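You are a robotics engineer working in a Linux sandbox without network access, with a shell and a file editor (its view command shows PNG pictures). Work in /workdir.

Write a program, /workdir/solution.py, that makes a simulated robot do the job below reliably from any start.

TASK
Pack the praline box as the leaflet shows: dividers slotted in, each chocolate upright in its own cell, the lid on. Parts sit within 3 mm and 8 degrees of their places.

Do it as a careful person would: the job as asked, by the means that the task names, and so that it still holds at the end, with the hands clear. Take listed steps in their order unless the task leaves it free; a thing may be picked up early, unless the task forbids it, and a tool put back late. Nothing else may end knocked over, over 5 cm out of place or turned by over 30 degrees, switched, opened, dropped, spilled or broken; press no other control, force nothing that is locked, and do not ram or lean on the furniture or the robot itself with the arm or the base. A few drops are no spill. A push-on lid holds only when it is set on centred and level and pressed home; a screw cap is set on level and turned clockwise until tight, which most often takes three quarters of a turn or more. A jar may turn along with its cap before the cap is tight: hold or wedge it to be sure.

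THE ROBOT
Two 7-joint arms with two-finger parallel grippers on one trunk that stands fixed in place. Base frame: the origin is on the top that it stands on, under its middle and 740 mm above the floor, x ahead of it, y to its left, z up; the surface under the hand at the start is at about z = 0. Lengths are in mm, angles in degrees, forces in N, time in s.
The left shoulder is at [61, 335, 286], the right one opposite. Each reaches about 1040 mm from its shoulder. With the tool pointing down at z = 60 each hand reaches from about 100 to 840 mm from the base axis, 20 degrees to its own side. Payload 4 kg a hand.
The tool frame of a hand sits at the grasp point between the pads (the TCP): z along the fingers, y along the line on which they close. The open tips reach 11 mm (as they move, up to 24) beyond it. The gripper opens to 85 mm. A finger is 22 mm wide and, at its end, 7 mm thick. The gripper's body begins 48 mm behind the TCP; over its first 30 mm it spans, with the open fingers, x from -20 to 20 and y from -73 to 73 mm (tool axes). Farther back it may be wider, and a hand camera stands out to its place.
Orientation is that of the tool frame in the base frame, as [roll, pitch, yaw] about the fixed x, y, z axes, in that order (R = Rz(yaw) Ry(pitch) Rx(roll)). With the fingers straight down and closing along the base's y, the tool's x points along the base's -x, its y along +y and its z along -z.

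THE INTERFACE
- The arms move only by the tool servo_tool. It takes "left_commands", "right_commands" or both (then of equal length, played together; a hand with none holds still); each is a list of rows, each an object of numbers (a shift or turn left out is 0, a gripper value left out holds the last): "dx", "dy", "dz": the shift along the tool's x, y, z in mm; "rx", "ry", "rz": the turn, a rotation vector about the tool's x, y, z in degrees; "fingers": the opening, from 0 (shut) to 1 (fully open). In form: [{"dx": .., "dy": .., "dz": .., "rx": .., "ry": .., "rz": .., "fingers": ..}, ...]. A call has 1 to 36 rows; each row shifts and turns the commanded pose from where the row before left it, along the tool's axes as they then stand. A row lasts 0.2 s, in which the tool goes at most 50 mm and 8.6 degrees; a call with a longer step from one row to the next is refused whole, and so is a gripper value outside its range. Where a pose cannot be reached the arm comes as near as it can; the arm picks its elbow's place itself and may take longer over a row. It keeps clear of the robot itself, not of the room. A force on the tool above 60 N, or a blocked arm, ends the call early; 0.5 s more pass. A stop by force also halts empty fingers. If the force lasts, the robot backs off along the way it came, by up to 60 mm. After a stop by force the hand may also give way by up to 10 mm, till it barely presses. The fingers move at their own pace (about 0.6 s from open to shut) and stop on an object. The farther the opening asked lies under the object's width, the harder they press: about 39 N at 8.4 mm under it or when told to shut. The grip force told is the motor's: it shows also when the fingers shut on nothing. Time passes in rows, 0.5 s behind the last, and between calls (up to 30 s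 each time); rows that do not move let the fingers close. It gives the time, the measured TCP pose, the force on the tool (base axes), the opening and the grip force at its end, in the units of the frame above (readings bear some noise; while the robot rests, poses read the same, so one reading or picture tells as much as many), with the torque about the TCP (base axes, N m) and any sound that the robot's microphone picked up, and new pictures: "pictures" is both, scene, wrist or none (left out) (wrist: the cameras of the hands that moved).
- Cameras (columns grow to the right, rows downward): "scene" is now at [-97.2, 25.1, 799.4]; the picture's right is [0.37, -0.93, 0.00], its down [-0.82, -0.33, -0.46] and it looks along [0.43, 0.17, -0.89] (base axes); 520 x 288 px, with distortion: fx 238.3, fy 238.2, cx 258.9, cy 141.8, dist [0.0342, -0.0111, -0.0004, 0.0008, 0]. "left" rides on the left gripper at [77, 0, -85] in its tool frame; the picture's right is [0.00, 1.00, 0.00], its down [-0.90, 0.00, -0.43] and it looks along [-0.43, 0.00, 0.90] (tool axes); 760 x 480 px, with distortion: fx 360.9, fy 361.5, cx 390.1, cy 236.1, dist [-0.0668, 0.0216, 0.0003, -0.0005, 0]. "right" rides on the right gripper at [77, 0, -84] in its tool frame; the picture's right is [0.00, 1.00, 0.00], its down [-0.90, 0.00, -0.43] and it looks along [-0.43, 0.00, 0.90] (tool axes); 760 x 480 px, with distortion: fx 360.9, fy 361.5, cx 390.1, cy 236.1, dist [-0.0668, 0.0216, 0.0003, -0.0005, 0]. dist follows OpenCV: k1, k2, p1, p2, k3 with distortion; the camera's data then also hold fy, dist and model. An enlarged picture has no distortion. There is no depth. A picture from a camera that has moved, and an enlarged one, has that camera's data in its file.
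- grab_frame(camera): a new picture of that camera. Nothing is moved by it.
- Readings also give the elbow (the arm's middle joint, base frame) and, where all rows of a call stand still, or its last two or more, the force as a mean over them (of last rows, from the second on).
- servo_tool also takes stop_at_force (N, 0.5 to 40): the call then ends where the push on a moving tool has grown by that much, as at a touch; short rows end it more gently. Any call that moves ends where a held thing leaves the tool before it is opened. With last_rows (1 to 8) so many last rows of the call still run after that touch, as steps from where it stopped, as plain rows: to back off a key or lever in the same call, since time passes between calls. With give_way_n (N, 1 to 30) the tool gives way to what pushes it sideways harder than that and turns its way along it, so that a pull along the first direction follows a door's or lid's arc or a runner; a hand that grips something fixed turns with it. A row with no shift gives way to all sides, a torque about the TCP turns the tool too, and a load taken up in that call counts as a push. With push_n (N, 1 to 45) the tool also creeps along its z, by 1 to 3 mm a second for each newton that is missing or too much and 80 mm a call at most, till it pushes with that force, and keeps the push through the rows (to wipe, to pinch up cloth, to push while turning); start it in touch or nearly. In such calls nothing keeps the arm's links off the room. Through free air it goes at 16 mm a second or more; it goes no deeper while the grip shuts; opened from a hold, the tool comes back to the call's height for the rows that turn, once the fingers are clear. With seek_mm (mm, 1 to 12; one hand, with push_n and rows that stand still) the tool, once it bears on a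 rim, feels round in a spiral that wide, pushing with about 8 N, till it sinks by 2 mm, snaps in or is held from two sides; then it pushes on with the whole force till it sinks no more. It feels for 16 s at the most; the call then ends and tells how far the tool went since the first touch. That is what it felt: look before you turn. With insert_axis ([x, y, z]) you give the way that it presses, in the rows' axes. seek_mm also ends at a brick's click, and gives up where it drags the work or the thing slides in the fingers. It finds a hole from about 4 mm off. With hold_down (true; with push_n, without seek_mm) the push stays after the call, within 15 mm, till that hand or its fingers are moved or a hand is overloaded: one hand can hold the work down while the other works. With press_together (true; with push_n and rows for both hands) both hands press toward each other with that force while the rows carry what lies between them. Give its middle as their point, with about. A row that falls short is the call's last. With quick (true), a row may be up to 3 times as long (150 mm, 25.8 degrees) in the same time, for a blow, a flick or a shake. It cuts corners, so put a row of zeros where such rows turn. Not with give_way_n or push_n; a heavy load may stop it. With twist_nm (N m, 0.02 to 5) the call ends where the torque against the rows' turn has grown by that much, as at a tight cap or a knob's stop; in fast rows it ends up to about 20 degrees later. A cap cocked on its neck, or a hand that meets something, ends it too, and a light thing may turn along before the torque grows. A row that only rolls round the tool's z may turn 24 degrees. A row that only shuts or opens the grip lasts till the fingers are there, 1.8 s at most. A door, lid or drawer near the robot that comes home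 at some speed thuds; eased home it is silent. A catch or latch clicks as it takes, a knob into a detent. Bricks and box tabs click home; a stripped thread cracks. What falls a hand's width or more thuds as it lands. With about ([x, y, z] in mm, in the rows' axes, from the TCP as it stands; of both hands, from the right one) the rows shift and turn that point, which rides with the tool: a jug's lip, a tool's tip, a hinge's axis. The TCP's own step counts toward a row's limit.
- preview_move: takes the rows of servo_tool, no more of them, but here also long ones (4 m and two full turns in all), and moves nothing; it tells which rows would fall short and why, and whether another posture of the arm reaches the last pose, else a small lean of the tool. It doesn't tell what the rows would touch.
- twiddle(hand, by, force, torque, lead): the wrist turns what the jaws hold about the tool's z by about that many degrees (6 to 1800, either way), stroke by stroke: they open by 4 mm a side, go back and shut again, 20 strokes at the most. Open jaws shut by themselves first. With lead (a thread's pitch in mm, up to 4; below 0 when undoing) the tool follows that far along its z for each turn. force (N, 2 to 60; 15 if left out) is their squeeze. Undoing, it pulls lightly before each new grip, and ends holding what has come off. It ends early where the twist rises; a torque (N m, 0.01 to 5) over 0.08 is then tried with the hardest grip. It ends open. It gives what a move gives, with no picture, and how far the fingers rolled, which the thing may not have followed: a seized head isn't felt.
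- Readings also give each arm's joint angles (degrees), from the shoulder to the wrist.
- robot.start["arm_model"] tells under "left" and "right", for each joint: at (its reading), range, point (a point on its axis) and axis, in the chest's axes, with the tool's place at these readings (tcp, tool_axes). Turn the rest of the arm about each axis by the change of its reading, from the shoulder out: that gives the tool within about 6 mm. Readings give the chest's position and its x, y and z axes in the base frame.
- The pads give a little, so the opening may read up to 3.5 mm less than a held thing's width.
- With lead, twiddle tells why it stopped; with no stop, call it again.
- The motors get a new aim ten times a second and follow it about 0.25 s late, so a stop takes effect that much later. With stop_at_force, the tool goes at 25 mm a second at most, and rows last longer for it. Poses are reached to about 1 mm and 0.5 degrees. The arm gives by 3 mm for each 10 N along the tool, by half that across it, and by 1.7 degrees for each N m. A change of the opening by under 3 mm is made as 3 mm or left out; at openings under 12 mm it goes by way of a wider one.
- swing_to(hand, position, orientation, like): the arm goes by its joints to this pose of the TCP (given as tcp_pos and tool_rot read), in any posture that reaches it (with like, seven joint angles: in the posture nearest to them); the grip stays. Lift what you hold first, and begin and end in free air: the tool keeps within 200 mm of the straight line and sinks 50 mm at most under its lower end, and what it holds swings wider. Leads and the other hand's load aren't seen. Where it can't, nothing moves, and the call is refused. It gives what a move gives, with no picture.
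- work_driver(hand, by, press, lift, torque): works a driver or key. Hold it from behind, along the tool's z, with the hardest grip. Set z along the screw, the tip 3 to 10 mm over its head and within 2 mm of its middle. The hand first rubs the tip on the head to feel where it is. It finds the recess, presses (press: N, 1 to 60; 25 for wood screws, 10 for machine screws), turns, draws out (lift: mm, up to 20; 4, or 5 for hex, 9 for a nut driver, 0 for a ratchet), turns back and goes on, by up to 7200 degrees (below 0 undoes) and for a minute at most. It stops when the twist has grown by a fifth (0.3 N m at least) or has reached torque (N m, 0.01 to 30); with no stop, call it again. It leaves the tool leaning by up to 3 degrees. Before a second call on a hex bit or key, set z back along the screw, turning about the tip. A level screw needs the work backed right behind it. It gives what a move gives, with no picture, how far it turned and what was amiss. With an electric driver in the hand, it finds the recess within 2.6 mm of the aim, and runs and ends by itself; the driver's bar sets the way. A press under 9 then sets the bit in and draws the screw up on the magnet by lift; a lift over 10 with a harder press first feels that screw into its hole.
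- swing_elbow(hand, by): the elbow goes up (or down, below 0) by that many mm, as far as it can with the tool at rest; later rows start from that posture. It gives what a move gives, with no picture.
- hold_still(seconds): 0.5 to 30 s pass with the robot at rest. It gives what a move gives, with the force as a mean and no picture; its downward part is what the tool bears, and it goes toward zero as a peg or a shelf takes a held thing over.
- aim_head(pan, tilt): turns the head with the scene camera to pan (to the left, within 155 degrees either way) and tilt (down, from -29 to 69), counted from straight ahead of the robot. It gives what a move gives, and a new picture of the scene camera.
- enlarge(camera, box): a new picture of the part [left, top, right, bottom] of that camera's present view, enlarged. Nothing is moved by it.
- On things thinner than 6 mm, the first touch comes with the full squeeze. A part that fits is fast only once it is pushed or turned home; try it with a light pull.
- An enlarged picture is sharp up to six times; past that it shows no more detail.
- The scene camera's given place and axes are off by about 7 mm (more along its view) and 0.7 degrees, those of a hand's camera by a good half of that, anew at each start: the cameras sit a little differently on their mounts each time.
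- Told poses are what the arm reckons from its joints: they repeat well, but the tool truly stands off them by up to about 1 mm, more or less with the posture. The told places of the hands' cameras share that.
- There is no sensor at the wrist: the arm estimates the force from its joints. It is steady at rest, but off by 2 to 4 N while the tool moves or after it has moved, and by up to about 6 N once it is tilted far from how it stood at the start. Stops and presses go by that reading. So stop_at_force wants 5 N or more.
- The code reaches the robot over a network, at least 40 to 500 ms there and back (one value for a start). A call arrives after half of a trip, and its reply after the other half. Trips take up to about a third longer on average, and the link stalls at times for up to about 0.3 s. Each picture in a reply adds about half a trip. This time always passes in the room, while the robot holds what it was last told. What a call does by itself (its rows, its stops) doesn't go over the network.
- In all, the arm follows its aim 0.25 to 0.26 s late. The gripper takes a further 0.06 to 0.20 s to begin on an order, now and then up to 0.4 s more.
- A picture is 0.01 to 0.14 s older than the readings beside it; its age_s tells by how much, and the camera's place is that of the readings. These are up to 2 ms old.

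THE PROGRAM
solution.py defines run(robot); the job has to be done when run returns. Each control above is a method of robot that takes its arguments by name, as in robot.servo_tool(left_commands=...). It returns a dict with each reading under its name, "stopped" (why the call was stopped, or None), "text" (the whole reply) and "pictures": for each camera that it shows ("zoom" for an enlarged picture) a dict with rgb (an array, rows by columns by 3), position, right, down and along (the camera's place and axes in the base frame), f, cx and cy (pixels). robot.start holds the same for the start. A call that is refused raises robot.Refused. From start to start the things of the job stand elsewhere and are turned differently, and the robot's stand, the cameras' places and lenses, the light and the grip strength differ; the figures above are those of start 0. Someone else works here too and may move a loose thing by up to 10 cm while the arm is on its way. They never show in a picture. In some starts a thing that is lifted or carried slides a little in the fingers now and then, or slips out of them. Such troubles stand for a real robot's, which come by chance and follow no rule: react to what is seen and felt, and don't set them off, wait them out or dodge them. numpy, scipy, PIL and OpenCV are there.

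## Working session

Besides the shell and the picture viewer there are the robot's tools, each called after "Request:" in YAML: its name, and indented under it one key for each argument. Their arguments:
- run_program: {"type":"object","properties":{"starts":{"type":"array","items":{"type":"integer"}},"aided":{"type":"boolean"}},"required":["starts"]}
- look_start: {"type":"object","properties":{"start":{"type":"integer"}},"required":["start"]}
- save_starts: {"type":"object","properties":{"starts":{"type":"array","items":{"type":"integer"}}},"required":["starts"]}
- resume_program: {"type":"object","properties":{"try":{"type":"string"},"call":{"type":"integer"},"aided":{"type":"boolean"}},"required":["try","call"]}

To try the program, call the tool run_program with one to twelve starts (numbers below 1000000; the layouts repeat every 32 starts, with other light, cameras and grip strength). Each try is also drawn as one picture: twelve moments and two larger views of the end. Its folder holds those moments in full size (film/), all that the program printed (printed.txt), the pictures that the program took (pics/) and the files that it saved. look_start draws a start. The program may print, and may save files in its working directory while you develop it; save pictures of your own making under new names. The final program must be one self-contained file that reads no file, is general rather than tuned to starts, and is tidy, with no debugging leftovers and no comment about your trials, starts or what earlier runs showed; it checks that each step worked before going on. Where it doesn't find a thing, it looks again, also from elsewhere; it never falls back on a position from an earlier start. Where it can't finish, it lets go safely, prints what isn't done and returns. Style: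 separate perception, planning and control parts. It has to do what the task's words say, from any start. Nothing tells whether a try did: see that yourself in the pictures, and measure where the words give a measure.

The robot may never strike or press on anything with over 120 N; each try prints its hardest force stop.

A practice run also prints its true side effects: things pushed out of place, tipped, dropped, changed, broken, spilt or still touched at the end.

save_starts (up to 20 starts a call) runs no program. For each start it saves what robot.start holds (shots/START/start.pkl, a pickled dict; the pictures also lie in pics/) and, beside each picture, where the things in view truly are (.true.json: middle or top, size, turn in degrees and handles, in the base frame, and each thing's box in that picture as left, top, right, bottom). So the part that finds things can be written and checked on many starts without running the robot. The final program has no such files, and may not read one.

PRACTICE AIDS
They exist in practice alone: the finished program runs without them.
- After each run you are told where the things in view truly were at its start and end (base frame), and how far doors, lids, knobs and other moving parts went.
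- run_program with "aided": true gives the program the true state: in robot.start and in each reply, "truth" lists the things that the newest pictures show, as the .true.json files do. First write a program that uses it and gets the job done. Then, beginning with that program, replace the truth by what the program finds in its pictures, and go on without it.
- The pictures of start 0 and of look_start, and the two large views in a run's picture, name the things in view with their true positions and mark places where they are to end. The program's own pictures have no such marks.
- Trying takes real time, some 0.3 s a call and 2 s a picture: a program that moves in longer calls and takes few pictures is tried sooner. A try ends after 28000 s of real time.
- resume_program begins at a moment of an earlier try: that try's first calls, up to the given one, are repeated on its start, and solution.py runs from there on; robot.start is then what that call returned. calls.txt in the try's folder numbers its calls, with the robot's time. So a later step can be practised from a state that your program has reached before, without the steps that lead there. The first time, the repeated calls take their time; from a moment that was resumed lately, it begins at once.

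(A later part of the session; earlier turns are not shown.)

```bash
cd /workdir && ls src dev && wc -l src/*.py && cat build.py && cat src/a_head.py src/b1_view.py
```

```text
dev:
base.py
cal.pkl
dbg.py
ds.py
e1.py
e2.py
e3.py
e4.py
e5.py
e6.py
e7.py
e8.py
ed.py
falls.py
fix4l.npy
lay.pkl
leafs.py
lib.py
mkres.py
res_state.py
show.sh
slides.py
src_v1
sum.py
t1.py
t10.py
t11.py
t12.py
t13.py
t2.py
t20.py
t21.py
t22.py
t23.py
t24.py
t3.py
t30.py
t31.py
t32.py
t33.py
t34.py
t4.py
t5.py
t6.py
t7.py
t8.py
t9.py
vis.py
x10.py
x11.py
x12.py
x13.py
x14.py
x15.py
x16.py
x17.py
x18.py
x9.py

src:
a_head.py
b1_view.py
b2_box.py
b3_parts.py
b4_sight.py
b5_stray.py
c_arm.py
d_plan.py
e_hand.py
f_pack.py
  133 src/a_head.py
  160 src/b1_view.py
   47 src/b2_box.py
  269 src/b3_parts.py
   55 src/b4_sight.py
  107 src/b5_stray.py
  107 src/c_arm.py
  157 src/d_plan.py
  184 src/e_hand.py
  365 src/f_pack.py
 1584 total
import os,sys
final='final' in sys.argv[1:]
extra=[a for a in sys.argv[1:] if a!='final']
parts=[open('src/'+f).read() for f in sorted(os.listdir('src')) if f.endswith('.py')]
if not final: parts.insert(1,open('dev/dbg.py').read())
s='\n\n\n'.join(p.strip('\n') for p in parts+[open(e).read() for e in extra])+'\n'
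if final: s=''.join(l for l in s.splitlines(True) if not l.rstrip().endswith('# DBG'))
compile(s,'solution.py','exec'); open('solution.py','w').write(s); print(len(s.splitlines()),'lines')
import copy
from itertools import product

import numpy as np
import cv2
from scipy.ndimage import gaussian_filter1d
from scipy.optimize import least_squares
from scipy.spatial.transform import Rotation

UP = np.array([0.0, 0.0, 1.0])
TIP = 23.0            # fingertips beyond the TCP at small openings
FULL_OPENING = 85.0

# The box: x across, y along, heights over the table.
BOX_HALF = np.array([72.3, 78.3])
WALL = 3.0
FLOOR_Z, LINER_Z, RIM_Z = 22.0, 40.0, 50.0
PITCH = np.array([44.4, 48.4])

# Strips: x along, origin under the middle of the lower edge.
STRIP_LENGTH = {"long": 150.0, "short": 138.0}
STRIP_THICKNESS, STRIP_HEIGHT = 2.5, 18.0
BOARD_Z, GROOVE_Z = 20.0, 13.0

# The lid: axes as the box's, origin in the middle of its open side.
LID_HALF = np.array([76.0, 82.0])
LID_HEIGHT, RIBBON_WIDTH = 19.0, 16.0
LID_SEAT_Z = 34.0

# Pralines: radius and height of the circles that span their outline, origin under the cup.
TRAY_Z = 4.0
CUP = [(12.1, 0.0), (14.5, 11.5)]
DOME = [(12.6, 15.4), (10.7, 18.7), (7.5, 21.3), (3.4, 22.8)]
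PROFILES = {"cherry": CUP + DOME, "foil": CUP + DOME, "white": CUP + DOME,
            "hazelnut": CUP + [(12.3, 19.4), (3.0, 22.5)], "pistachio": CUP + [(13.4, 18.0), (2.0, 22.5)]}

# The leaflet's plan: cells counted away from the robot and to its left.
CELLS = {(0, 0): "foil", (0, 1): "hazelnut", (0, -1): "hazelnut", (1, 0): "pistachio", (-1, 0): "pistachio",
         (1, 1): "white", (-1, -1): "white", (1, -1): "cherry", (-1, 1): "cherry"}

# The jaws: their opening on the way down, and the least that a held part leaves.
JAWS = {"long": (16, 1.0), "short": (16, 1.0), "lid": (34, 10.0), **{kind: (42, 22.0) for kind in PROFILES}}
PRALINE_WIDTH, PRALINE_SQUEEZE = 27.0, 13.0


def wrap(angle, period=360.0):
    return (angle + period / 2) % period - period / 2


def about_z(angle):
    c, s = np.cos(np.radians(angle)), np.sin(np.radians(angle))
    return np.array([[c, -s, 0.0], [s, c, 0.0], [0.0, 0.0, 1.0]])


def about_y(angle):
    c, s = np.cos(np.radians(angle)), np.sin(np.radians(angle))
    return np.array([[c, 0.0, s], [0.0, 1.0, 0.0], [-s, 0.0, c]])


def turn(vector):
    return Rotation.from_rotvec(vector, degrees=True).as_matrix()


def turn_vector(matrix):
    return Rotation.from_matrix(matrix).as_rotvec(degrees=True)


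def bearing(vector):
    return float(np.degrees(np.arctan2(vector[1], vector[0])))


class Frame:
    """A place and three axes."""

    def __init__(self, origin, axes=np.eye(3)):
        self.origin = np.array(origin, float)
        self.axes = np.array(axes, float)

    @staticmethod
    def flat(x, y, z, yaw):
        return Frame([x, y, z], about_z(yaw))

    def __matmul__(self, other):
        return Frame(self.out(other.origin), self.axes @ other.axes)

    def inverse(self):
        return Frame(-self.origin @ self.axes, self.axes.T)

    def out(self, points):
        """Points given in this frame, in the frame around it."""
        return np.asarray(points, float) @ self.axes.T + self.origin

    def into(self, points):
        return (np.asarray(points, float) - self.origin) @ self.axes

    def shifted(self, shift):
        return Frame(self.origin + shift, self.axes)

    def raised(self, height):
        return self.shifted(height * UP)

    def nudged(self, change):
        """Shifted along and turned about its own axes by six numbers."""
        return self @ Frame(change[:3], turn(change[3:]))

    def toward(self, other, share):
        rotation = turn_vector(self.axes.T @ other.axes)
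        return Frame(self.origin + share * (other.origin - self.origin), self.axes @ turn(share * rotation))

    def gap(self, other):
        """Distance and angle to another frame."""
        return (np.linalg.norm(other.origin - self.origin),
                np.linalg.norm(turn_vector(self.axes.T @ other.axes)))

    @property
    def yaw(self):
        return bearing(self.axes[:, 0])

    @property
    def lean(self):
        return float(np.degrees(np.arcsin(self.axes[2, 0])))

    @property
    def tips(self):
        return self.out([0.0, 0.0, TIP])


def tool_pose(tips, yaw, lean=0.0):
    """The tool with its fingertips at a point, its camera's side toward yaw and raised by lean."""
    axes = about_z(yaw) @ about_y(-lean) @ np.diag([1.0, -1.0, -1.0])
    return Frame(np.asarray(tips, float) - TIP * axes[:, 2], axes)


def white_gains(rgb):
    """Channel gains that turn the table grey."""
    pixels = rgb.reshape(-1, 3)[::7].astype(float)
    pixels = pixels[pixels.max(axis=1) < 250]
    pixels = pixels[pixels[:, 2] >= np.percentile(pixels[:, 2], 65)]
    return np.median(pixels[:, 1:2] / np.maximum(pixels, 1), axis=0)


def colour_classes(rgb):
    """Masks of the job's colours for an array of white-balanced pixels."""
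    hsv = cv2.cvtColor(rgb.reshape(-1, 1, 3).astype(np.float32) + 4, cv2.COLOR_RGB2HSV).reshape(rgb.shape)
    hue, saturation, value = wrap(hsv[..., 0] - 150) + 150, hsv[..., 1], hsv[..., 2]
    return {
        "teal": (hue > 150) & (hue < 205) & (saturation > 0.24) & (value > 18),
        "gold": (hue > 38) & (hue < 60) & (saturation > 0.42) & (value > 40),
        "nut": (hue > 24) & (hue < 36) & (saturation > 0.45) & (value > 70),
        "brown": (hue > 6) & (hue < 27) & (saturation > 0.25) & (value > 25),
        "red": (hue > -12) & (hue <= 6) & (saturation > 0.5) & (value > 45),
        "green": (hue > 70) & (hue < 105) & (saturation > 0.3) & (value > 45),
        "cream": (hue > 25) & (hue < 65) & (saturation > 0.06) & (saturation < 0.3) & (value > 80),
    }


class View:
    """A hand camera's picture, with the mapping between its pixels and the base frame."""

    def __init__(self, picture, tool, opening, mount, gains):
        self.rgb = (picture["rgb"] * gains).astype(np.float32)
        self.focal = np.array([picture["f"], picture.get("fy", picture["f"])])
        self.centre = np.array([picture["cx"], picture["cy"]])
        self.distortion = np.array(picture.get("dist", np.zeros(5)), float)
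        axes = np.array([picture["right"], picture["down"], picture["along"]], float).T
        self.told = Frame(picture["position"], Rotation.from_matrix(axes).as_matrix())
        self.camera = self.told.nudged(mount)
        self.tool = tool
        self.free = np.ones(self.rgb.shape[:2], np.uint8)
        self.hide_fingers(opening)

    def project(self, points):
        local = self.camera.into(points)
        depth = np.maximum(local[..., 2], 1.0)
        x, y = np.clip(local[..., 0] / depth, -2, 2), np.clip(local[..., 1] / depth, -2, 2)
        k1, k2, p1, p2, k3 = self.distortion
        r2 = x * x + y * y
        limited = np.minimum(r2, 2.0)
        radial = 1 + limited * (k1 + limited * (k2 + limited * k3))
        return np.stack([x * radial + 2 * p1 * x * y + p2 * (r2 + 2 * x * x),
                         y * radial + p1 * (r2 + 2 * y * y) + 2 * p2 * x * y], -1) * self.focal + self.centre

    def hide_fingers(self, opening):
        inner, tip = opening / 2 - 0.5, 24.5 - 13 * (opening / FULL_OPENING) ** 2.4
        parts = [[(11.5, inner, tip), (11.5, inner + 9, tip), (7, inner + 17, tip - 5),
                  (11.5, inner, tip - 39), (14, inner + 18, tip - 39)],
                 [(15, inner + 6, tip - 36), (15, inner + 31, tip - 36), (14, 6, -50), (21, 75, -50)],
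                 [(14, 0, -50), (21, 75, -43), (30, 0, -70), (30, 75, -70)]]
        for part in parts:
            for side in (1, -1):
                self.hide(self.tool.out(np.vstack([np.array(part) * [flip, side, 1] for flip in (1, -1)])))

    def hide(self, corners):
        """Leave out of the picture what a convex body with these corners covers."""
        cv2.fillConvexPoly(self.free, cv2.convexHull(self.project(corners).astype(np.int32)), 0)

    def sample(self, pixels):
        """Colours at a two-dimensional array of pixels, and which of them the camera sees."""
        u, v = pixels[..., 0].astype(np.float32), pixels[..., 1].astype(np.float32)
        return (cv2.remap(self.rgb, u, v, cv2.INTER_LINEAR, borderMode=cv2.BORDER_REPLICATE),
                cv2.remap(self.free, u, v, cv2.INTER_NEAREST) > 0)

    def chart(self, frame, half_x, half_y, step):
        """The frame's plane as seen from above: its points, their colours and which are in view."""
        x, y = np.meshgrid(np.arange(-half_x, half_x + 1e-6, step), np.arange(-half_y, half_y + 1e-6, step),
                           indexing="ij")
        points = frame.out(np.stack([x, y, np.zeros_like(x)], -1))
        return (points, *self.sample(self.project(points)))

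    def table_chart(self, height, step):
        """A chart of all that the camera sees of the level plane at this height."""
        drop = self.camera.origin[2] - height
        along = self.camera.axes[:, 2]
        middle = self.camera.origin + along * drop / max(-along[2], 0.6)
        return self.chart(Frame.flat(middle[0], middle[1], height, self.tool.yaw), 0.9 * drop, 1.1 * drop, step)


class Edges:
    """Points of a model's outline, each with the way out of the part, in the model's frame."""

    def __init__(self, points, tangents, outward):
        self.points, self.tangents, self.outward = (np.array(a, float) for a in (points, tangents, outward))

    @staticmethod
    def along(lines, spacing):
        """From straight lines, each given as start, end and outward direction."""
        rows = []
        for start, end, outward in lines:
            start, span = np.array(start, float), np.subtract(end, start)
            length = np.linalg.norm(span)
            rows += [(start + share * span, span / length, outward)
                     for share in np.linspace(0, 1, int(length / spacing) + 2)]
        return Edges(*zip(*rows))


class EdgeMatch:
    """Where a picture shows a model's edges: a rise of a mix of the colour channels on the way out of the part."""

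    def __init__(self, view, frame, edges, reach, mix, plausible=None, bias=0.0):
        self.view, self.points = view, edges.points
        pixels = view.project(frame.out(edges.points))
        tangents = view.project(frame.out(edges.points + 0.5 * edges.tangents)) - pixels
        tangents /= np.linalg.norm(tangents, axis=1, keepdims=True) + 1e-9
        normals = tangents[:, ::-1] * [-1, 1]
        outward = view.project(frame.out(edges.points + 0.5 * edges.outward)) - pixels
        self.normals = normals * np.sign(np.sum(outward * normals, axis=1, keepdims=True))
        offsets = np.arange(-reach - 3, reach + 3.01, 0.5)
        lines = pixels[:, None] + self.normals[:, None] * offsets[None, :, None]
        colours = np.mean([view.sample(lines + side * tangents[:, None])[0] for side in (-1.5, -0.5, 0.5, 1.5)], axis=0)
        free = view.sample(lines)[1]
        rise = gaussian_filter1d(colours @ mix, 1.4, axis=1, order=1)
        peak = (rise >= np.roll(rise, 1, axis=1)) & (rise >= np.roll(rise, -1, axis=1))
        usable = peak & np.roll(free, 3, axis=1) & np.roll(free, -3, axis=1)
        if plausible:
            usable &= plausible(np.roll(colours, 4, axis=1), np.roll(colours, -4, axis=1))
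        score = rise * usable * (np.abs(offsets) <= reach)
        rows, best = np.arange(len(pixels)), np.clip(score.argmax(axis=1), 1, len(offsets) - 2)
        low, mid, high = (rise[rows, best + k] for k in (-1, 0, 1))
        offset = offsets[best] + 0.25 * (low - high) / np.minimum(low - 2 * mid + high, -1e-6) - bias
        self.pixels = pixels + self.normals * offset[:, None]
        self.visible = free[:, len(offsets) // 2]
        self.found = score[rows, best] > 2.0

    def misfit(self, frame):
        """Pixels by which each found edge point lies off the model at this frame."""
        error = np.sum((self.view.project(frame.out(self.points)) - self.pixels) * self.normals, axis=1)
        return error[self.found]

    def support(self, frame, tolerance=1.2):
        """The share of the visible outline that the picture bears out."""
        return np.sum(np.abs(self.misfit(frame)) < tolerance) / max(self.visible.sum(), 0.4 * len(self.visible))


REDDER, BLUE, BLUE_OVER_RED = np.array([[1.0, -0.25, -0.25], [0, 0, 1.0], [-1.0, 0, 1.0]])
LEVEL, LEVEL_AT_ANY_HEIGHT, FREE = (0, 1, 5), (0, 1, 2, 5), (0, 1, 2, 3, 4, 5)


def fit_frame(frame, match_at, reaches, freedoms=LEVEL, stiffness=0.02):
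    """Move a frame along the given freedoms till its model's edges lie on the picture's; also gives the support."""
    basis = np.eye(6)[list(freedoms)]
    for reach in reaches:
        matches = match_at(frame, reach)

        def misfit(change):
            moved = frame.nudged(change @ basis)
            return np.concatenate([match.misfit(moved) for match in matches] + [stiffness * change])

        change = least_squares(misfit, np.zeros(len(basis)), loss="soft_l1" if reach > 3 else "cauchy",
                               f_scale=0.5, max_nfev=25).x
        frame = frame.nudged(change @ basis)
    return frame, min(match.support(frame) for match in matches)
```

```bash
cd /workdir && cat src/b2_box.py
```

```text
def leaves_teal(before, after):
    return colour_classes(before)["teal"] & (after[..., 0] * before[..., 1] > 1.25 * before[..., 0] * after[..., 1])


def wall_lines(view, box, axis, sign):
    """The edges of a wall's top that stand free against their background from this camera."""
    normal, span = sign * np.eye(3)[axis], np.eye(3)[1 - axis] * (BOX_HALF[1 - axis] - 7)
    camera = box.into(view.camera.origin) @ normal
    return [(normal * place + RIM_Z * UP - span, normal * place + RIM_Z * UP + span, way * normal)
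            for place, way in ((BOX_HALF[axis], 1), (BOX_HALF[axis] - WALL, -1)) if (place - camera) * way > 0]


def match_walls(view, box, reach, walls):
    edges = Edges.along([line for wall in walls for line in wall_lines(view, box, *wall)], 4.0)
    return EdgeMatch(view, box, edges, reach, REDDER, leaves_teal, bias=0.2)


def match_rim(view, box, reach):
    return [match_walls(view, box, reach, [(axis, 1), (axis, -1)]) for axis in (0, 1)]


def fit_box(view, guess, reaches=(14, 6, 2.5), freedoms=LEVEL, stiffness=0.3):
    """The box near a guess, and the support for the better and for the worse of its two pairs of walls."""
    box, _ = fit_frame(guess, lambda frame, reach: match_rim(view, frame, reach), reaches, freedoms, stiffness)
    return (box, *sorted((match.support(box) for match in match_rim(view, box, 2.5)), reverse=True))


def calibrate_mount(views, box):
    """How the camera sits off its told place, from several views of the box; also the box and the least support."""
    state = np.zeros(9)
    prior = np.array([1 / 6, 1 / 6, 1 / 10, 1, 1, 1, 0.01, 0.01, 0.01])

    def apply(values):
        for view in views:
            view.camera = view.told.nudged(values[:6])
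        return box.nudged(np.eye(6)[list(LEVEL)].T @ values[6:])

    for reach in (28, 14, 6, 2.5):
        matches = [match for view in views for match in match_rim(view, apply(state), reach)]

        def misfit(values):
            frame = apply(values)
            return np.concatenate([match.misfit(frame) for match in matches] + [prior * values])

        state = least_squares(misfit, state, loss="soft_l1", f_scale=0.4, max_nfev=40).x
    fitted = apply(state)
    return state[:6], fitted, np.mean([match.support(fitted, 1.6) for match in matches])
```

```bash
cd /workdir && cat src/b3_parts.py
```

```text
def disc(diameter):
    size = 2 * int(diameter / 2) + 1
    return cv2.getStructuringElement(cv2.MORPH_ELLIPSE, (size, size))


def patches(mask, points):
    """For each connected patch of a chart's mask: its pixels, its least rectangle as a frame, and its sides."""
    count, labels, stats, _ = cv2.connectedComponentsWithStats(mask.astype(np.uint8))
    for label in range(1, count):
        if stats[label, cv2.CC_STAT_AREA] < 40:
            continue
        inside = labels == label
        (x, y), (length, width), yaw = cv2.minAreaRect(points[inside][:, :2].astype(np.float32))
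        if width > length:
            length, width, yaw = width, length, yaw + 90
        yield inside, Frame.flat(x, y, 0.0, wrap(yaw, 180)), length, width


def standing_out(colours, step):
    """Where a chart differs from its wider surroundings."""
    background = cv2.medianBlur(np.clip(colours, 0, 255).astype(np.uint8), 2 * int(30 / step) + 1)
    ratio = np.log((colours + 8) / (background + 8.0))
    return (np.ptp(ratio, axis=2) > 0.3) | (ratio.mean(axis=2) < -0.36)


def dark_lines(colours, step):
    """Where a chart has thin lines darker than both their sides."""
    grey = cv2.GaussianBlur(colours.mean(axis=2), (0, 0), 0.4 / step)
    return grey < 0.87 * cv2.morphologyEx(grey, cv2.MORPH_CLOSE, disc(4.5 / step))


def teal_squares(view, height):
    """Rough frames of teal things as large as the box, each with the teal share of its middle."""
    points, colours, seen = view.table_chart(height, 1.5)
    teal = colour_classes(colours)["teal"] & seen
    for _, frame, length, width in patches(cv2.morphologyEx(teal.astype(np.uint8), cv2.MORPH_CLOSE, disc(15)), points):
        if 125 < width and length < 205:
            middle = np.abs(frame.into(points)[..., :2]).max(axis=2) < 55
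            yield frame, teal[middle].mean()


def find_box(view, walls=4):
    """The open box, if the picture shows so many of its walls."""
    def support(box):
        return sorted(match_walls(view, box, 2.5, [(axis, sign)]).support(box)
                      for axis in (0, 1) for sign in (1, -1))[4 - walls]

    fits = [fit_box(view, frame.nudged([0, 0, 0, 0, 0, quarter]), (20, 8, 4, 2.5), LEVEL_AT_ANY_HEIGHT, 0.02)[0]
            for frame, teal in teal_squares(view, RIM_Z - 8) if teal < 0.25 for quarter in (0, 90)]
    box = max(fits, key=support, default=None)
    if box is not None and support(box) > 0.5 and abs(box.origin[2]) < 30:
        return Frame.flat(*box.origin[:2], 0.0, wrap(box.yaw, 180))
    return None


def lid_edges(view, lid):
    """The lid's outline, and the borders of the ribbons where the bow does not hide them."""
    camera, lines = lid.into(view.camera.origin), []
    for axis in (0, 1):
        for sign in (1, -1):
            normal, tangent = sign * np.eye(3)[axis], np.eye(3)[1 - axis]
            height = 0.0 if camera @ normal > LID_HALF[axis] else LID_HEIGHT
            for side in (tangent, -tangent):
                edge = normal * LID_HALF[axis] + height * UP
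                lines.append((edge + 14 * side, edge + (LID_HALF[1 - axis] - 5) * side, normal))
                border = normal * RIBBON_WIDTH / 2 + LID_HEIGHT * UP
                lines.append((border + (38, 18)[axis] * side, border + (LID_HALF[1 - axis] - 4) * side, -normal))
    return Edges.along(lines, 4.0)


def match_lid(view, lid, reach):
    return EdgeMatch(view, lid, lid_edges(view, lid), reach, REDDER, leaves_teal, bias=0.2)


def fit_lid(view, guess, reaches=(14, 6, 2.5), freedoms=LEVEL):
    return fit_frame(guess, lambda lid, reach: [match_lid(view, lid, reach)], reaches, freedoms)


def fit_loose_lid(view, guess, reaches=(24, 10, 4, 2.5)):
    """The lid at any height, and level unless the picture shows a clear tilt."""
    level, support = fit_lid(view, guess, reaches, LEVEL_AT_ANY_HEIGHT)
    tilted, tilted_support = fit_lid(view, level, (6, 4, 2.5), FREE)
    return (tilted, tilted_support) if level.gap(tilted)[1] > 2.5 and tilted_support > support else (level, support)


def fit_held_lid(view, guess):
    """The lid in the fingers, where it may have slid down or tilted."""
    guesses = [guess.raised(-slide) for slide in np.arange(-4, 17, 1.5)]
    guesses.sort(key=lambda lid: -match_lid(view, lid, 4).support(lid, 3.0))
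    return max((fit_loose_lid(view, lid, (6, 4, 2.5)) for lid in guesses[:3]), key=lambda fit: fit[1])


def lid_corners(lid):
    return lid.out([[*((LID_HALF + 1) * (x, y)), z] for x in (-1, 1) for y in (-1, 1) for z in (0, LID_HEIGHT)])


def find_lid(view, height=BOARD_Z):
    """The lid with its open side down at about this height."""
    fits = [fit_lid(view, frame.nudged([0, 0, height, 0, 0, quarter]), (20, 8, 4, 2.5))
            for frame, teal in teal_squares(view, height + LID_HEIGHT - 4) if teal > 0.4 for quarter in (0, 90)]
    lid, support = max(fits, key=lambda fit: fit[1], default=(None, 0))
    return lid if support > 0.55 else None


def leaves_warm(before, after):
    return before[..., 0] > 1.25 * before[..., 2] + 6


def strip_edges(view, strip, kind, sunk):
    """A strip's sides and its two ends; its lowest millimetres may be sunk out of sight."""
    camera = strip.into(view.camera.origin)
    half = np.array([STRIP_LENGTH[kind], STRIP_THICKNESS]) / 2
    lines = []
    for axis, span in ((1, half[0] - 3), (0, 0.3)):
        for sign in (1, -1):
            normal, tangent = sign * np.eye(3)[axis], np.eye(3)[1 - axis]
            middle = normal * half[axis] + (sunk if camera @ normal > half[axis] else STRIP_HEIGHT) * UP
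            lines.append((middle - span * tangent, middle + span * tangent, normal))
    return Edges.along(lines[:2], 3.0), Edges.along(lines[2:3], 0.3), Edges.along(lines[3:], 0.3)


def end_shifts(view, strip, ends, reach, mix, plausible):
    """How far along its length each end of a strip lies from the model's, where the picture shows it."""
    shifts = []
    for edges in ends:
        match = EdgeMatch(view, strip, edges, reach, mix, plausible)
        here, ahead = match.misfit(strip), match.misfit(strip.nudged([1, 0, 0, 0, 0, 0]))
        shifts.append(float(np.median(here / (here - ahead))) if match.found.mean() > 0.7 else None)
    return shifts


def fit_standing_strip(view, guess, kind):
    """A strip in its groove, found by its colour; or None."""
    def edges(strip):
        return strip_edges(view, strip, kind, BOARD_Z - GROOVE_Z)

    def sides(strip, reach):
        return [EdgeMatch(view, strip, edges(strip)[0], reach, BLUE_OVER_RED, leaves_warm)]

    strip, _ = fit_frame(guess, sides, (20, 6, 4), (1, 5))
    shifts = [shift for shift in end_shifts(view, strip, edges(strip)[1:], 32, BLUE_OVER_RED, leaves_warm)
              if shift is not None]
    if not shifts or np.ptp(shifts) > 5:
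        return None
    strip = strip.nudged([np.mean(shifts), 0, 0, 0, 0, 0])
    return strip if sides(strip, 4)[0].support(strip, 2.0) > 0.6 else None


def fit_held_strip(view, guess, kind):
    """A strip in the fingers, seen edge on and fitted sideways only; or None."""
    def sides(strip, reach):
        return [EdgeMatch(view, strip, strip_edges(view, strip, kind, 0.0)[0], reach, BLUE + BLUE_OVER_RED, leaves_warm)]

    strip, support = fit_frame(guess, sides, (8, 3, 2.5), (1, 5))
    return strip if support > 0.35 else None


def fit_held_ends(view, strip, kind):
    """The held strip, moved along itself as its nearer end shows, and lowered if both ends show that it has slid."""
    camera = strip.into(view.camera.origin)
    slopes = (np.array([0.5, -0.5]) * STRIP_LENGTH[kind] - camera[0]) / (camera[2] - STRIP_HEIGHT)
    shifts = end_shifts(view, strip, strip_edges(view, strip, kind, 0.0)[1:], 24, BLUE + BLUE_OVER_RED, leaves_warm)
    (near_slope, near), (far_slope, far) = sorted(zip(slopes, shifts), key=lambda end: abs(end[0]))
    DBG.say("   ends", near, far)  # DBG
    if near is None:
        return strip
    lift = 0.0 if far is None else (far - near) / (far_slope - near_slope)
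    lift = lift if lift < -1.5 else 0.0
    return strip.nudged([near - lift * near_slope, 0, lift, 0, 0, 0])


def find_strips(view):
    """Kind, rough frame and apparent width of each strip that lies whole in the picture."""
    step = 1.0
    points, colours, seen = view.table_chart(BOARD_Z + 6, step)
    classes = colour_classes(colours)
    marked = (standing_out(colours, step) | classes["gold"]) & seen & ~classes["teal"]
    cut_off = cv2.dilate((~seen).astype(np.uint8), disc(5)) > 0
    found = []
    for inside, frame, length, width in patches(cv2.morphologyEx(marked.astype(np.uint8), cv2.MORPH_CLOSE, disc(9)), points):
        red, green, blue = colours[inside].T
        warm = red - blue > 0.15 * red + 3
        kind = "long" if np.sum((green - blue)[warm]) > 0.5 * np.sum((red - blue)[warm]) else "short"
        vivid = classes["gold" if kind == "long" else "brown"][inside].sum() > 0.25 * warm.sum()
        if (warm.sum() * step ** 2 > 200 and -6 < length - STRIP_LENGTH[kind] < 18 and width < (28 if vivid else 10)
                and not cut_off[inside].any()):
            found.append((kind, frame.raised(GROOVE_Z), width))
    return found


def praline_edges(view, praline, kind):
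    sight = np.array([0, 0, 11.0]) - praline.into(view.camera.origin)
    sight /= np.linalg.norm(sight)
    first = np.cross(sight, np.eye(3)[np.argmin(np.abs(sight))])
    first /= np.linalg.norm(first)
    angles = np.radians(np.arange(0, 360, 7.5))[:, None]
    outward = np.cos(angles) * first + np.sin(angles) * np.cross(sight, first)
    level = np.linalg.norm(outward[:, :2], axis=1, keepdims=True) + 1e-9
    profile = np.array(PROFILES[kind])
    radius, height = profile[np.argmax(level * profile[:, 0] + outward[:, 2:] * profile[:, 1], axis=1)].T
    return Edges(np.c_[outward[:, :2] / level * radius[:, None], height], np.cross(sight, outward), outward)


def snap_praline(view, guess, kind, radius):
    """The place near the guess where the picture darkens most across the whole outline."""
    edges = praline_edges(view, guess, kind)
    pixels = view.project(guess.out(edges.points))
    normals = view.project(guess.out(edges.points + 0.5 * edges.outward)) - pixels
    normals /= np.linalg.norm(normals, axis=1, keepdims=True)
    steps = np.linspace(-radius, radius, 33)
    shifts = np.array([(x, y, 0.0) for x in steps for y in steps])
    middle = guess.out(11 * UP)
    moved = pixels + (view.project(middle + shifts) - view.project(middle))[:, None]
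    (inner, seen), (outer, _) = view.sample(moved - 0.8 * normals), view.sample(moved + 1.6 * normals)
    contrast = np.clip(np.log((outer[..., 2] + 8) / (inner[..., 2] + 8)), 0, 0.3) * seen
    return guess.shifted(shifts[np.argmax(contrast.sum(axis=1))])


def fit_praline(view, guess, kind, radius=8.0):
    def match(praline, reach):
        return [EdgeMatch(view, praline, praline_edges(view, praline, kind), reach, BLUE)]

    return fit_frame(snap_praline(view, guess, kind, radius), match, (2.5, 2.0), (0, 1))


def praline_kind(view, praline):
    """What the colours in the middle of a praline say that it is."""
    points, colours, seen = view.chart(praline.raised(19), 24, 24, 0.5)
    radius = np.linalg.norm(points - praline.raised(19).origin, axis=2)
    inside, around = radius < 11, (radius > 20) & (radius < 24)
    if seen[inside].mean() < 0.9:
        return None
    classes = colour_classes(colours)
    share = {name: mask[inside].mean() for name, mask in classes.items()}
    if classes["teal"][around].mean() > 0.35:
        return None
    for kind, colour in (("cherry", "red"), ("pistachio", "green"), ("foil", "gold")):
        if share[colour] > 0.3:
            return kind
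    if 0.04 < share["nut"] < 0.45 and share["cream"] < 0.3:
        return "hazelnut"
    stripes = dark_lines(colours, 0.5)[radius < 7].mean()
    return "white" if share["cream"] > 0.35 and stripes > 0.08 else None


def find_pralines(view, height=TRAY_Z):
    """Kind, frame and support of each praline in the picture, taken to stand at this height."""
    step = 1.0
    points, colours, seen = view.table_chart(height + 15, step)
    marked = (standing_out(colours, step) | dark_lines(colours, step)) & seen
    marked = cv2.morphologyEx(marked.astype(np.uint8), cv2.MORPH_CLOSE, disc(11))
    ring = disc(57).astype(np.float32) - np.pad(disc(45), 6)
    score = (cv2.filter2D(marked.astype(np.float32), -1, disc(27) / disc(27).sum())
             - cv2.filter2D(marked.astype(np.float32), -1, ring / ring.sum()))
    found = []
    for _ in range(24):
        peak = np.unravel_index(np.argmax(score), score.shape)
        if score[peak] < 0.3:
            break
        cv2.circle(score, (int(peak[1]), int(peak[0])), int(26 / step), 0, -1)
        praline = snap_praline(view, Frame([*points[peak][:2], height]), "cherry", 5.0)
        kind = praline_kind(view, praline)
        if kind:
            praline, support = fit_praline(view, praline, kind, 3.0)
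            if support > 0.45:
                found.append((kind, praline, support))
    return found
```

```bash
cd /workdir && cat src/b4_sight.py; echo -------; cat src/b5_stray.py; echo -------; cat src/c_arm.py
```

```text
def refit(view, guess, kind):
    """A part that stands about where it is guessed, measured from close by; or None."""
    if kind in STRIP_LENGTH:
        return fit_standing_strip(view, guess, kind)
    if kind == "lid":
        lid, support = fit_lid(view, guess, (24, 10, 4, 2.5), LEVEL_AT_ANY_HEIGHT)
        return lid if support > 0.6 else None
    praline, support = fit_praline(view, guess, kind, 12.0)
    return praline if support > 0.5 and praline_kind(view, praline) == kind else None


class Sightings:
    """The loose parts as last seen: kind, frame and how steeply the camera looked at them."""

    def __init__(self):
        self.parts = []

    def of(self, kind):
        return [frame for name, frame, _ in self.parts if name == kind]

    def forget(self, frame, within=14):
        self.parts = [part for part in self.parts if np.linalg.norm(part[1].origin - frame.origin) > within]

    def update(self, view, box):
        def steepness(frame):
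            sight = view.camera.origin - frame.origin
            return sight[2] / np.linalg.norm(sight)

        def in_plain_view(kind, frame):
            reach = 20 if kind in PROFILES else 85
            points = frame.out([[reach * x, (reach if kind == "lid" else 20) * y, 18] for x in (-1, 0, 1) for y in (-1, 1)])
            return steepness(frame) > 0.85 and view.sample(view.project(points)[None])[1].all()

        lid = find_lid(view)
        seen = [(kind, frame) for kind, frame, _ in find_strips(view) + find_pralines(view)]
        seen = [(kind, frame) for kind, frame in seen if steepness(frame) > 0.7 and on_table(frame)
                and not any(covers(square, frame) for square in (box, lid) if square is not None)]
        seen += [("lid", lid)] if lid is not None else []
        kept = [part for part in self.parts if not in_plain_view(*part[:2])]
        for kind, frame in seen:
            same = [part for part in kept if part[0] == kind and np.linalg.norm(part[1].origin - frame.origin) < 18]
            if all(steepness(frame) > steep - 0.05 for _, _, steep in same):
                kept = [part for part in kept if part not in same] + [(kind, frame, steepness(frame))]
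        self.parts = kept


def on_table(frame):
    return -20 < frame.origin[0] < 580 and abs(frame.origin[1]) < 830


def covers(square, frame):
    """Whether a frame lies within the box or the lid."""
    return bool(np.all(np.abs(square.into(frame.origin)[:2]) < LID_HALF + 3))


-------
class Silhouette:
    """Where a picture has the colour of one kind of strip."""

    def __init__(self, view, kind):
        self.mask = colour_classes(cv2.GaussianBlur(view.rgb, (0, 0), 0.7))["gold" if kind == "long" else "brown"]
        self.view = copy.copy(view)
        self.view.rgb = np.dstack([100 * self.mask, 100 * cv2.dilate(self.mask.astype(np.uint8), disc(3)),
                                   np.zeros_like(self.mask)]).astype(np.float32)
        self.half = np.array([STRIP_LENGTH[kind], STRIP_THICKNESS, STRIP_HEIGHT]) / 2

    def votes(self, points):
        """For an array of points: 1 where they have the colour, -1 where not, 0 where they are out of sight."""
        colours, seen = self.view.sample(self.view.project(points))
        return np.where(colours[..., 1] > 50, 1, -1) * seen

    def overlap(self, middle):
        """Pixels of a strip about this frame that have the colour, less those that do not."""
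        corners = self.view.project(middle.out(self.half * list(product((1, -1), repeat=3))))
        covered = np.zeros_like(self.view.free)
        cv2.fillConvexPoly(covered, cv2.convexHull(np.round(corners * 8).astype(np.int32)), 1, shift=3)
        inside = self.mask[(covered & self.view.free) > 0]
        return 2 * int(inside.sum()) - inside.size

    def match(self, middle, reach):
        """The outline of a strip about this frame, matched to the colour's border."""
        camera, lines = middle.into(self.view.camera.origin), []
        for along, first, second in ((0, 1, 2), (1, 2, 0), (2, 0, 1)):
            for signs in product((1, -1), repeat=2):
                normals = np.eye(3)[[first, second]] * np.array(signs)[:, None]
                if np.sum(normals @ camera > self.half[[first, second]]) == 1:
                    centre, span = normals.sum(axis=0) * self.half, 0.85 * np.eye(3)[along] * self.half
                    lines.append((centre - span, centre + span, normals.sum(axis=0)))
        return EdgeMatch(self.view, middle, Edges.along(lines, 3.0), reach, np.array([-1.0, 0, 0]))


def likeliest_bar(points, length, random):
    """The middle and direction of a bar of this length that takes in most points, and which points these are."""
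    def members(centre, way):
        along = (points - centre) @ way
        near = np.sum((points - centre) ** 2, axis=1) - along ** 2 < 10 ** 2
        return near & (np.abs(along - np.median(along[near])) < length / 2 + 12), along

    def worth(bar):
        inside, along = members(*bar)
        return np.minimum(np.bincount(((along[inside] - along[inside].min()) // 6).astype(int)), 25).sum()

    pairs = [(start, end - start) for start, end in points[random.integers(len(points), size=(400, 2))]]
    bars = [(start, span / np.linalg.norm(span)) for start, span in pairs if 40 < np.linalg.norm(span) < length]
    if not bars:
        return None
    centre, way = max(bars, key=worth)
    for _ in range(2):
        inside, _ = members(centre, way)
        centre = points[inside].mean(axis=0)
        way = np.linalg.svd(points[inside] - centre, full_matrices=False)[2][0]
    inside, along = members(centre, way)
    return centre + way * np.mean(np.percentile(along[inside], [1, 99])), way, inside


def fit_bar(silhouettes, centre, way):
    """The frame about a strip's middle that suits the pictures best, and the support for it."""
    def overlap(middle):
        return sum(silhouette.overlap(middle) for silhouette in silhouettes)

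    def matches(middle, reach):
        return [silhouette.match(middle, reach) for silhouette in silhouettes]

    level = Frame(centre, about_z(bearing(way)) @ about_y(-np.degrees(np.arcsin(way[2]))))
    fits = [fit_frame(level.nudged([0, 0, 0, roll, 0, 0]), matches, (14, 8, 4, 2.5), FREE)[0] for roll in (0, 45, 90, 135)]
    middle = max(fits, key=overlap)
    return middle, np.median([match.support(middle, 1.5) for match in matches(middle, 2.5)])


def notch_side(silhouettes, middle, kind):
    """1 or -1 as the notches open toward the frame's z or away from it; 0 if the pictures do not show it."""
    pitch = PITCH[1] if kind == "long" else PITCH[0]
    points = middle.out([[(end * pitch / 2 + x, 0, side * z) for end in (1, -1) for x in np.arange(-4, 4.1, 0.5)
                          for z in (4, 5.5, 7)] for side in (1, -1)])
    gaps = 0
    for silhouette in silhouettes:
        sight = middle.into(silhouette.view.camera.origin)
        if abs(sight[1]) > 0.6 * np.linalg.norm(sight):
            colours, seen = silhouette.view.sample(silhouette.view.project(points))
            gaps += np.diff(np.sum((colours[..., 0] < 50) * seen, axis=1))[0]
    return -np.sign(gaps) if abs(gaps) > 12 else 0


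def find_strips_anyhow(views, place, kind):
    """The strips of a kind round a place, however they lie, from pictures taken on all sides of it."""
    silhouettes = [Silhouette(view, kind) for view in views]
    x, y, z = np.meshgrid(np.arange(-130, 131, 2.0), np.arange(-130, 131, 2.0), np.arange(1, 100, 2.0), indexing="ij")
    points = np.stack([x + place[0], y + place[1], z], -1).reshape(len(x), -1, 3)
    votes = np.array([silhouette.votes(points) for silhouette in silhouettes])
    points = points[(np.sum(votes > 0, axis=0) >= 3) & (votes.sum(axis=0) >= 3)]
    random, strips = np.random.default_rng(0), []
    for _ in range(4):
        bar = likeliest_bar(points, STRIP_LENGTH[kind], random) if len(points) > 150 else None
        if bar is None:
            break
        points = points[~bar[2]]
        middle, support = fit_bar(silhouettes, *bar[:2])
        top = notch_side(silhouettes, middle, kind) * (1 if kind == "long" else -1)
        DBG.say("   bar", len(points), bar[2].sum(), fr(middle), support, top)  # DBG
        if support > 0.5:
            turned = (top or middle.axes[2, 2]) < 0
            strips.append(middle.nudged([0, 0, 0, 180 * turned, 0, 0]).nudged([0, 0, -STRIP_HEIGHT / 2, 0, 0, 0]))
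    return strips
-------
UPPER_ARM, FOREARM, WRIST_TO_TCP = 420.8, 314.3, 309.5
COLUMN_RADIUS = 52.0
HAND_SPHERES = np.array([
    [0, 45, -62, 28], [0, -45, -62, 28], [0, 0, -100, 48], [-35, 0, -95, 28],
    [72, 20, -100, 26], [72, -20, -100, 26], [0, 0, -165, 48], [0, 0, -235, 48], [0, 0, -310, 50]], float)


def distance_to_segment(points, start, end):
    along = end - start
    share = np.clip((points - start) @ along / (along @ along), 0, 1)
    return np.linalg.norm(points - start - share[:, None] * along, axis=1)


class ArmModel:
    """One arm with its elbow straight up: joint angles, reach and clearance for a tool pose."""

    def __init__(self, start, side):
        chest = Frame(start["chest position"], np.array(start["chest axes"]).T)
        feet = {name: chest.out(arm["point"][0]) * [1, 1, 0] for name, arm in start["arm_model"].items()}
        self.sign = 1.0 if side == "left" else -1.0
        self.shoulder = feet[side] + chest.origin[2] * UP
        self.columns = [(foot, foot + 330 * UP, COLUMN_RADIUS) for foot in feet.values()]
        self.columns += [(foot + 350 * UP, foot + 520 * UP, 85.0) for name, foot in feet.items() if name != side]
        self.columns.append((np.array([-35.0, 0, 0]), np.array([-35.0, 0, 800]), 35.0))
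        self.keep_out = None
        self.load = np.zeros((0, 4))
        self.missed = []

    def wrist(self, pose):
        """Azimuth and radius of the wrist about the shoulder, and its height over it."""
        offset = pose.out([0, 0, -WRIST_TO_TCP]) - self.shoulder
        return bearing(offset), np.hypot(offset[0], offset[1]), offset[2]

    def joints(self, pose):
        azimuth, radius, height = self.wrist(pose)
        cosine = (radius ** 2 + height ** 2 - UPPER_ARM ** 2 - FOREARM ** 2) / (2 * UPPER_ARM * FOREARM)
        bend = np.arccos(np.clip(cosine, -1, 1))
        lift = np.arctan2(radius, height) - np.arctan2(FOREARM * np.sin(bend), UPPER_ARM + FOREARM * np.cos(bend))
        bend, lift = np.degrees([bend, lift])
        hand = (about_z(azimuth) @ about_y(lift + bend)).T @ pose.axes @ about_z(180)
        twist, roll = self.sign * bearing(hand[:, 2]), self.sign * bearing([-hand[2, 0], hand[2, 1]])
        nod = np.degrees(np.arccos(np.clip(hand[2, 2], -1, 1)))
        if nod < 12:
            twist, roll = 0.0, wrap(twist + roll)
        return np.array([-self.sign * azimuth, lift, 0.0, bend, twist, nod, roll])

    def clearance(self, pose, joints):
        """Least gap from the hand and its load to the robot's columns, its own upper arm and the keep-out."""
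        spheres = np.vstack([HAND_SPHERES, self.load])
        centres, radii = pose.out(spheres[:, :3]), spheres[:, 3]
        elbow = self.shoulder + about_z(-self.sign * joints[0]) @ about_y(joints[1]) @ (UPPER_ARM * UP)
        gaps = [distance_to_segment(centres, start, end) - radii - radius
                for start, end, radius in self.columns + [(self.shoulder, elbow, COLUMN_RADIUS)]]
        if self.keep_out is not None:
            gaps.append(self.keep_out(centres) - radii)
        return min(np.min(gap) for gap in gaps)

    def strain(self, pose):
        """0 for an easy pose, growing toward the limits; 1 or more counts as out of reach."""
        joints = self.joints(pose)
        nearness = [(abs(joints[0]) - 120) / 40, (joints[3] - 132) / 11.5, (42 - joints[3]) / 24,
                    (abs(joints[4]) - 60) / 50, min((24 - joints[5]) / 19, 0.88), (joints[5] - 100) / 13,
                    (abs(joints[6]) - 148) / 20, (20 - self.clearance(pose, joints)) / 20]
        return max(0.0, *nearness) ** 2

    def setbacks_near(self, pose):
        """How often the arm has fallen short of poses like this one."""
        return sum(distance < 90 and angle < 14 for distance, angle in map(pose.gap, self.missed))

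    def arc(self, start, goal, bulge):
        """Poses round the shoulder from start to goal that keep the last joint off its stop."""
        def polar(pose):
            azimuth, radius, _ = self.wrist(pose)
            joints = self.joints(pose)
            roll = -self.sign * (joints[6] + joints[4] * np.cos(np.radians(joints[5])))
            return np.array([azimuth, radius, pose.tips[2], roll + wrap(pose.yaw - azimuth - roll), pose.lean])

        first, last = polar(start), polar(goal)
        change = last - first
        length = np.linalg.norm([np.radians(change[0]) * (max(first[1], last[1]) + abs(bulge)),
                                 abs(change[1]) + np.pi * abs(bulge), change[2]])
        count = int(max(length / 42, np.hypot(change[0] + change[3], change[4]) / 7.5, abs(change[3]) / 9)) + 1
        poses = []
        for share in np.arange(1, count) / count:
            azimuth, radius, height, yaw, lean = first + share * change
            radius += bulge * np.sin(np.pi * share)
            pose = tool_pose([0, 0, height], azimuth + yaw, lean)
            shift = self.shoulder + about_z(azimuth)[:, 0] * radius - pose.out([0, 0, -WRIST_TO_TCP])
            poses.append(pose.shifted(shift * [1, 1, 0]))
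        return poses + [goal]

    def route(self, start, goal, cruise):
        """Up to the cruising height of the fingertips, across on the easiest arc, and down to the goal."""
        best = None
        for extra in (0, 120, 260):
            ends = [pose.raised(max(0.0, cruise + extra - pose.tips[2])) for pose in (start, goal)]
            allowed = max(0.7, *(self.strain(pose) + 0.02 for pose in ends))
            for bulge in (0, 50, -50, 110, -110):
                poses = self.arc(*ends, bulge)
                worst = max(self.strain(pose) for pose in poses)
                if best is None or worst < best[0]:
                    best = (worst, [ends[0]] + poses + [goal])
                if worst <= min(allowed, 1.0):
                    return best[1]
        return best[1]
```

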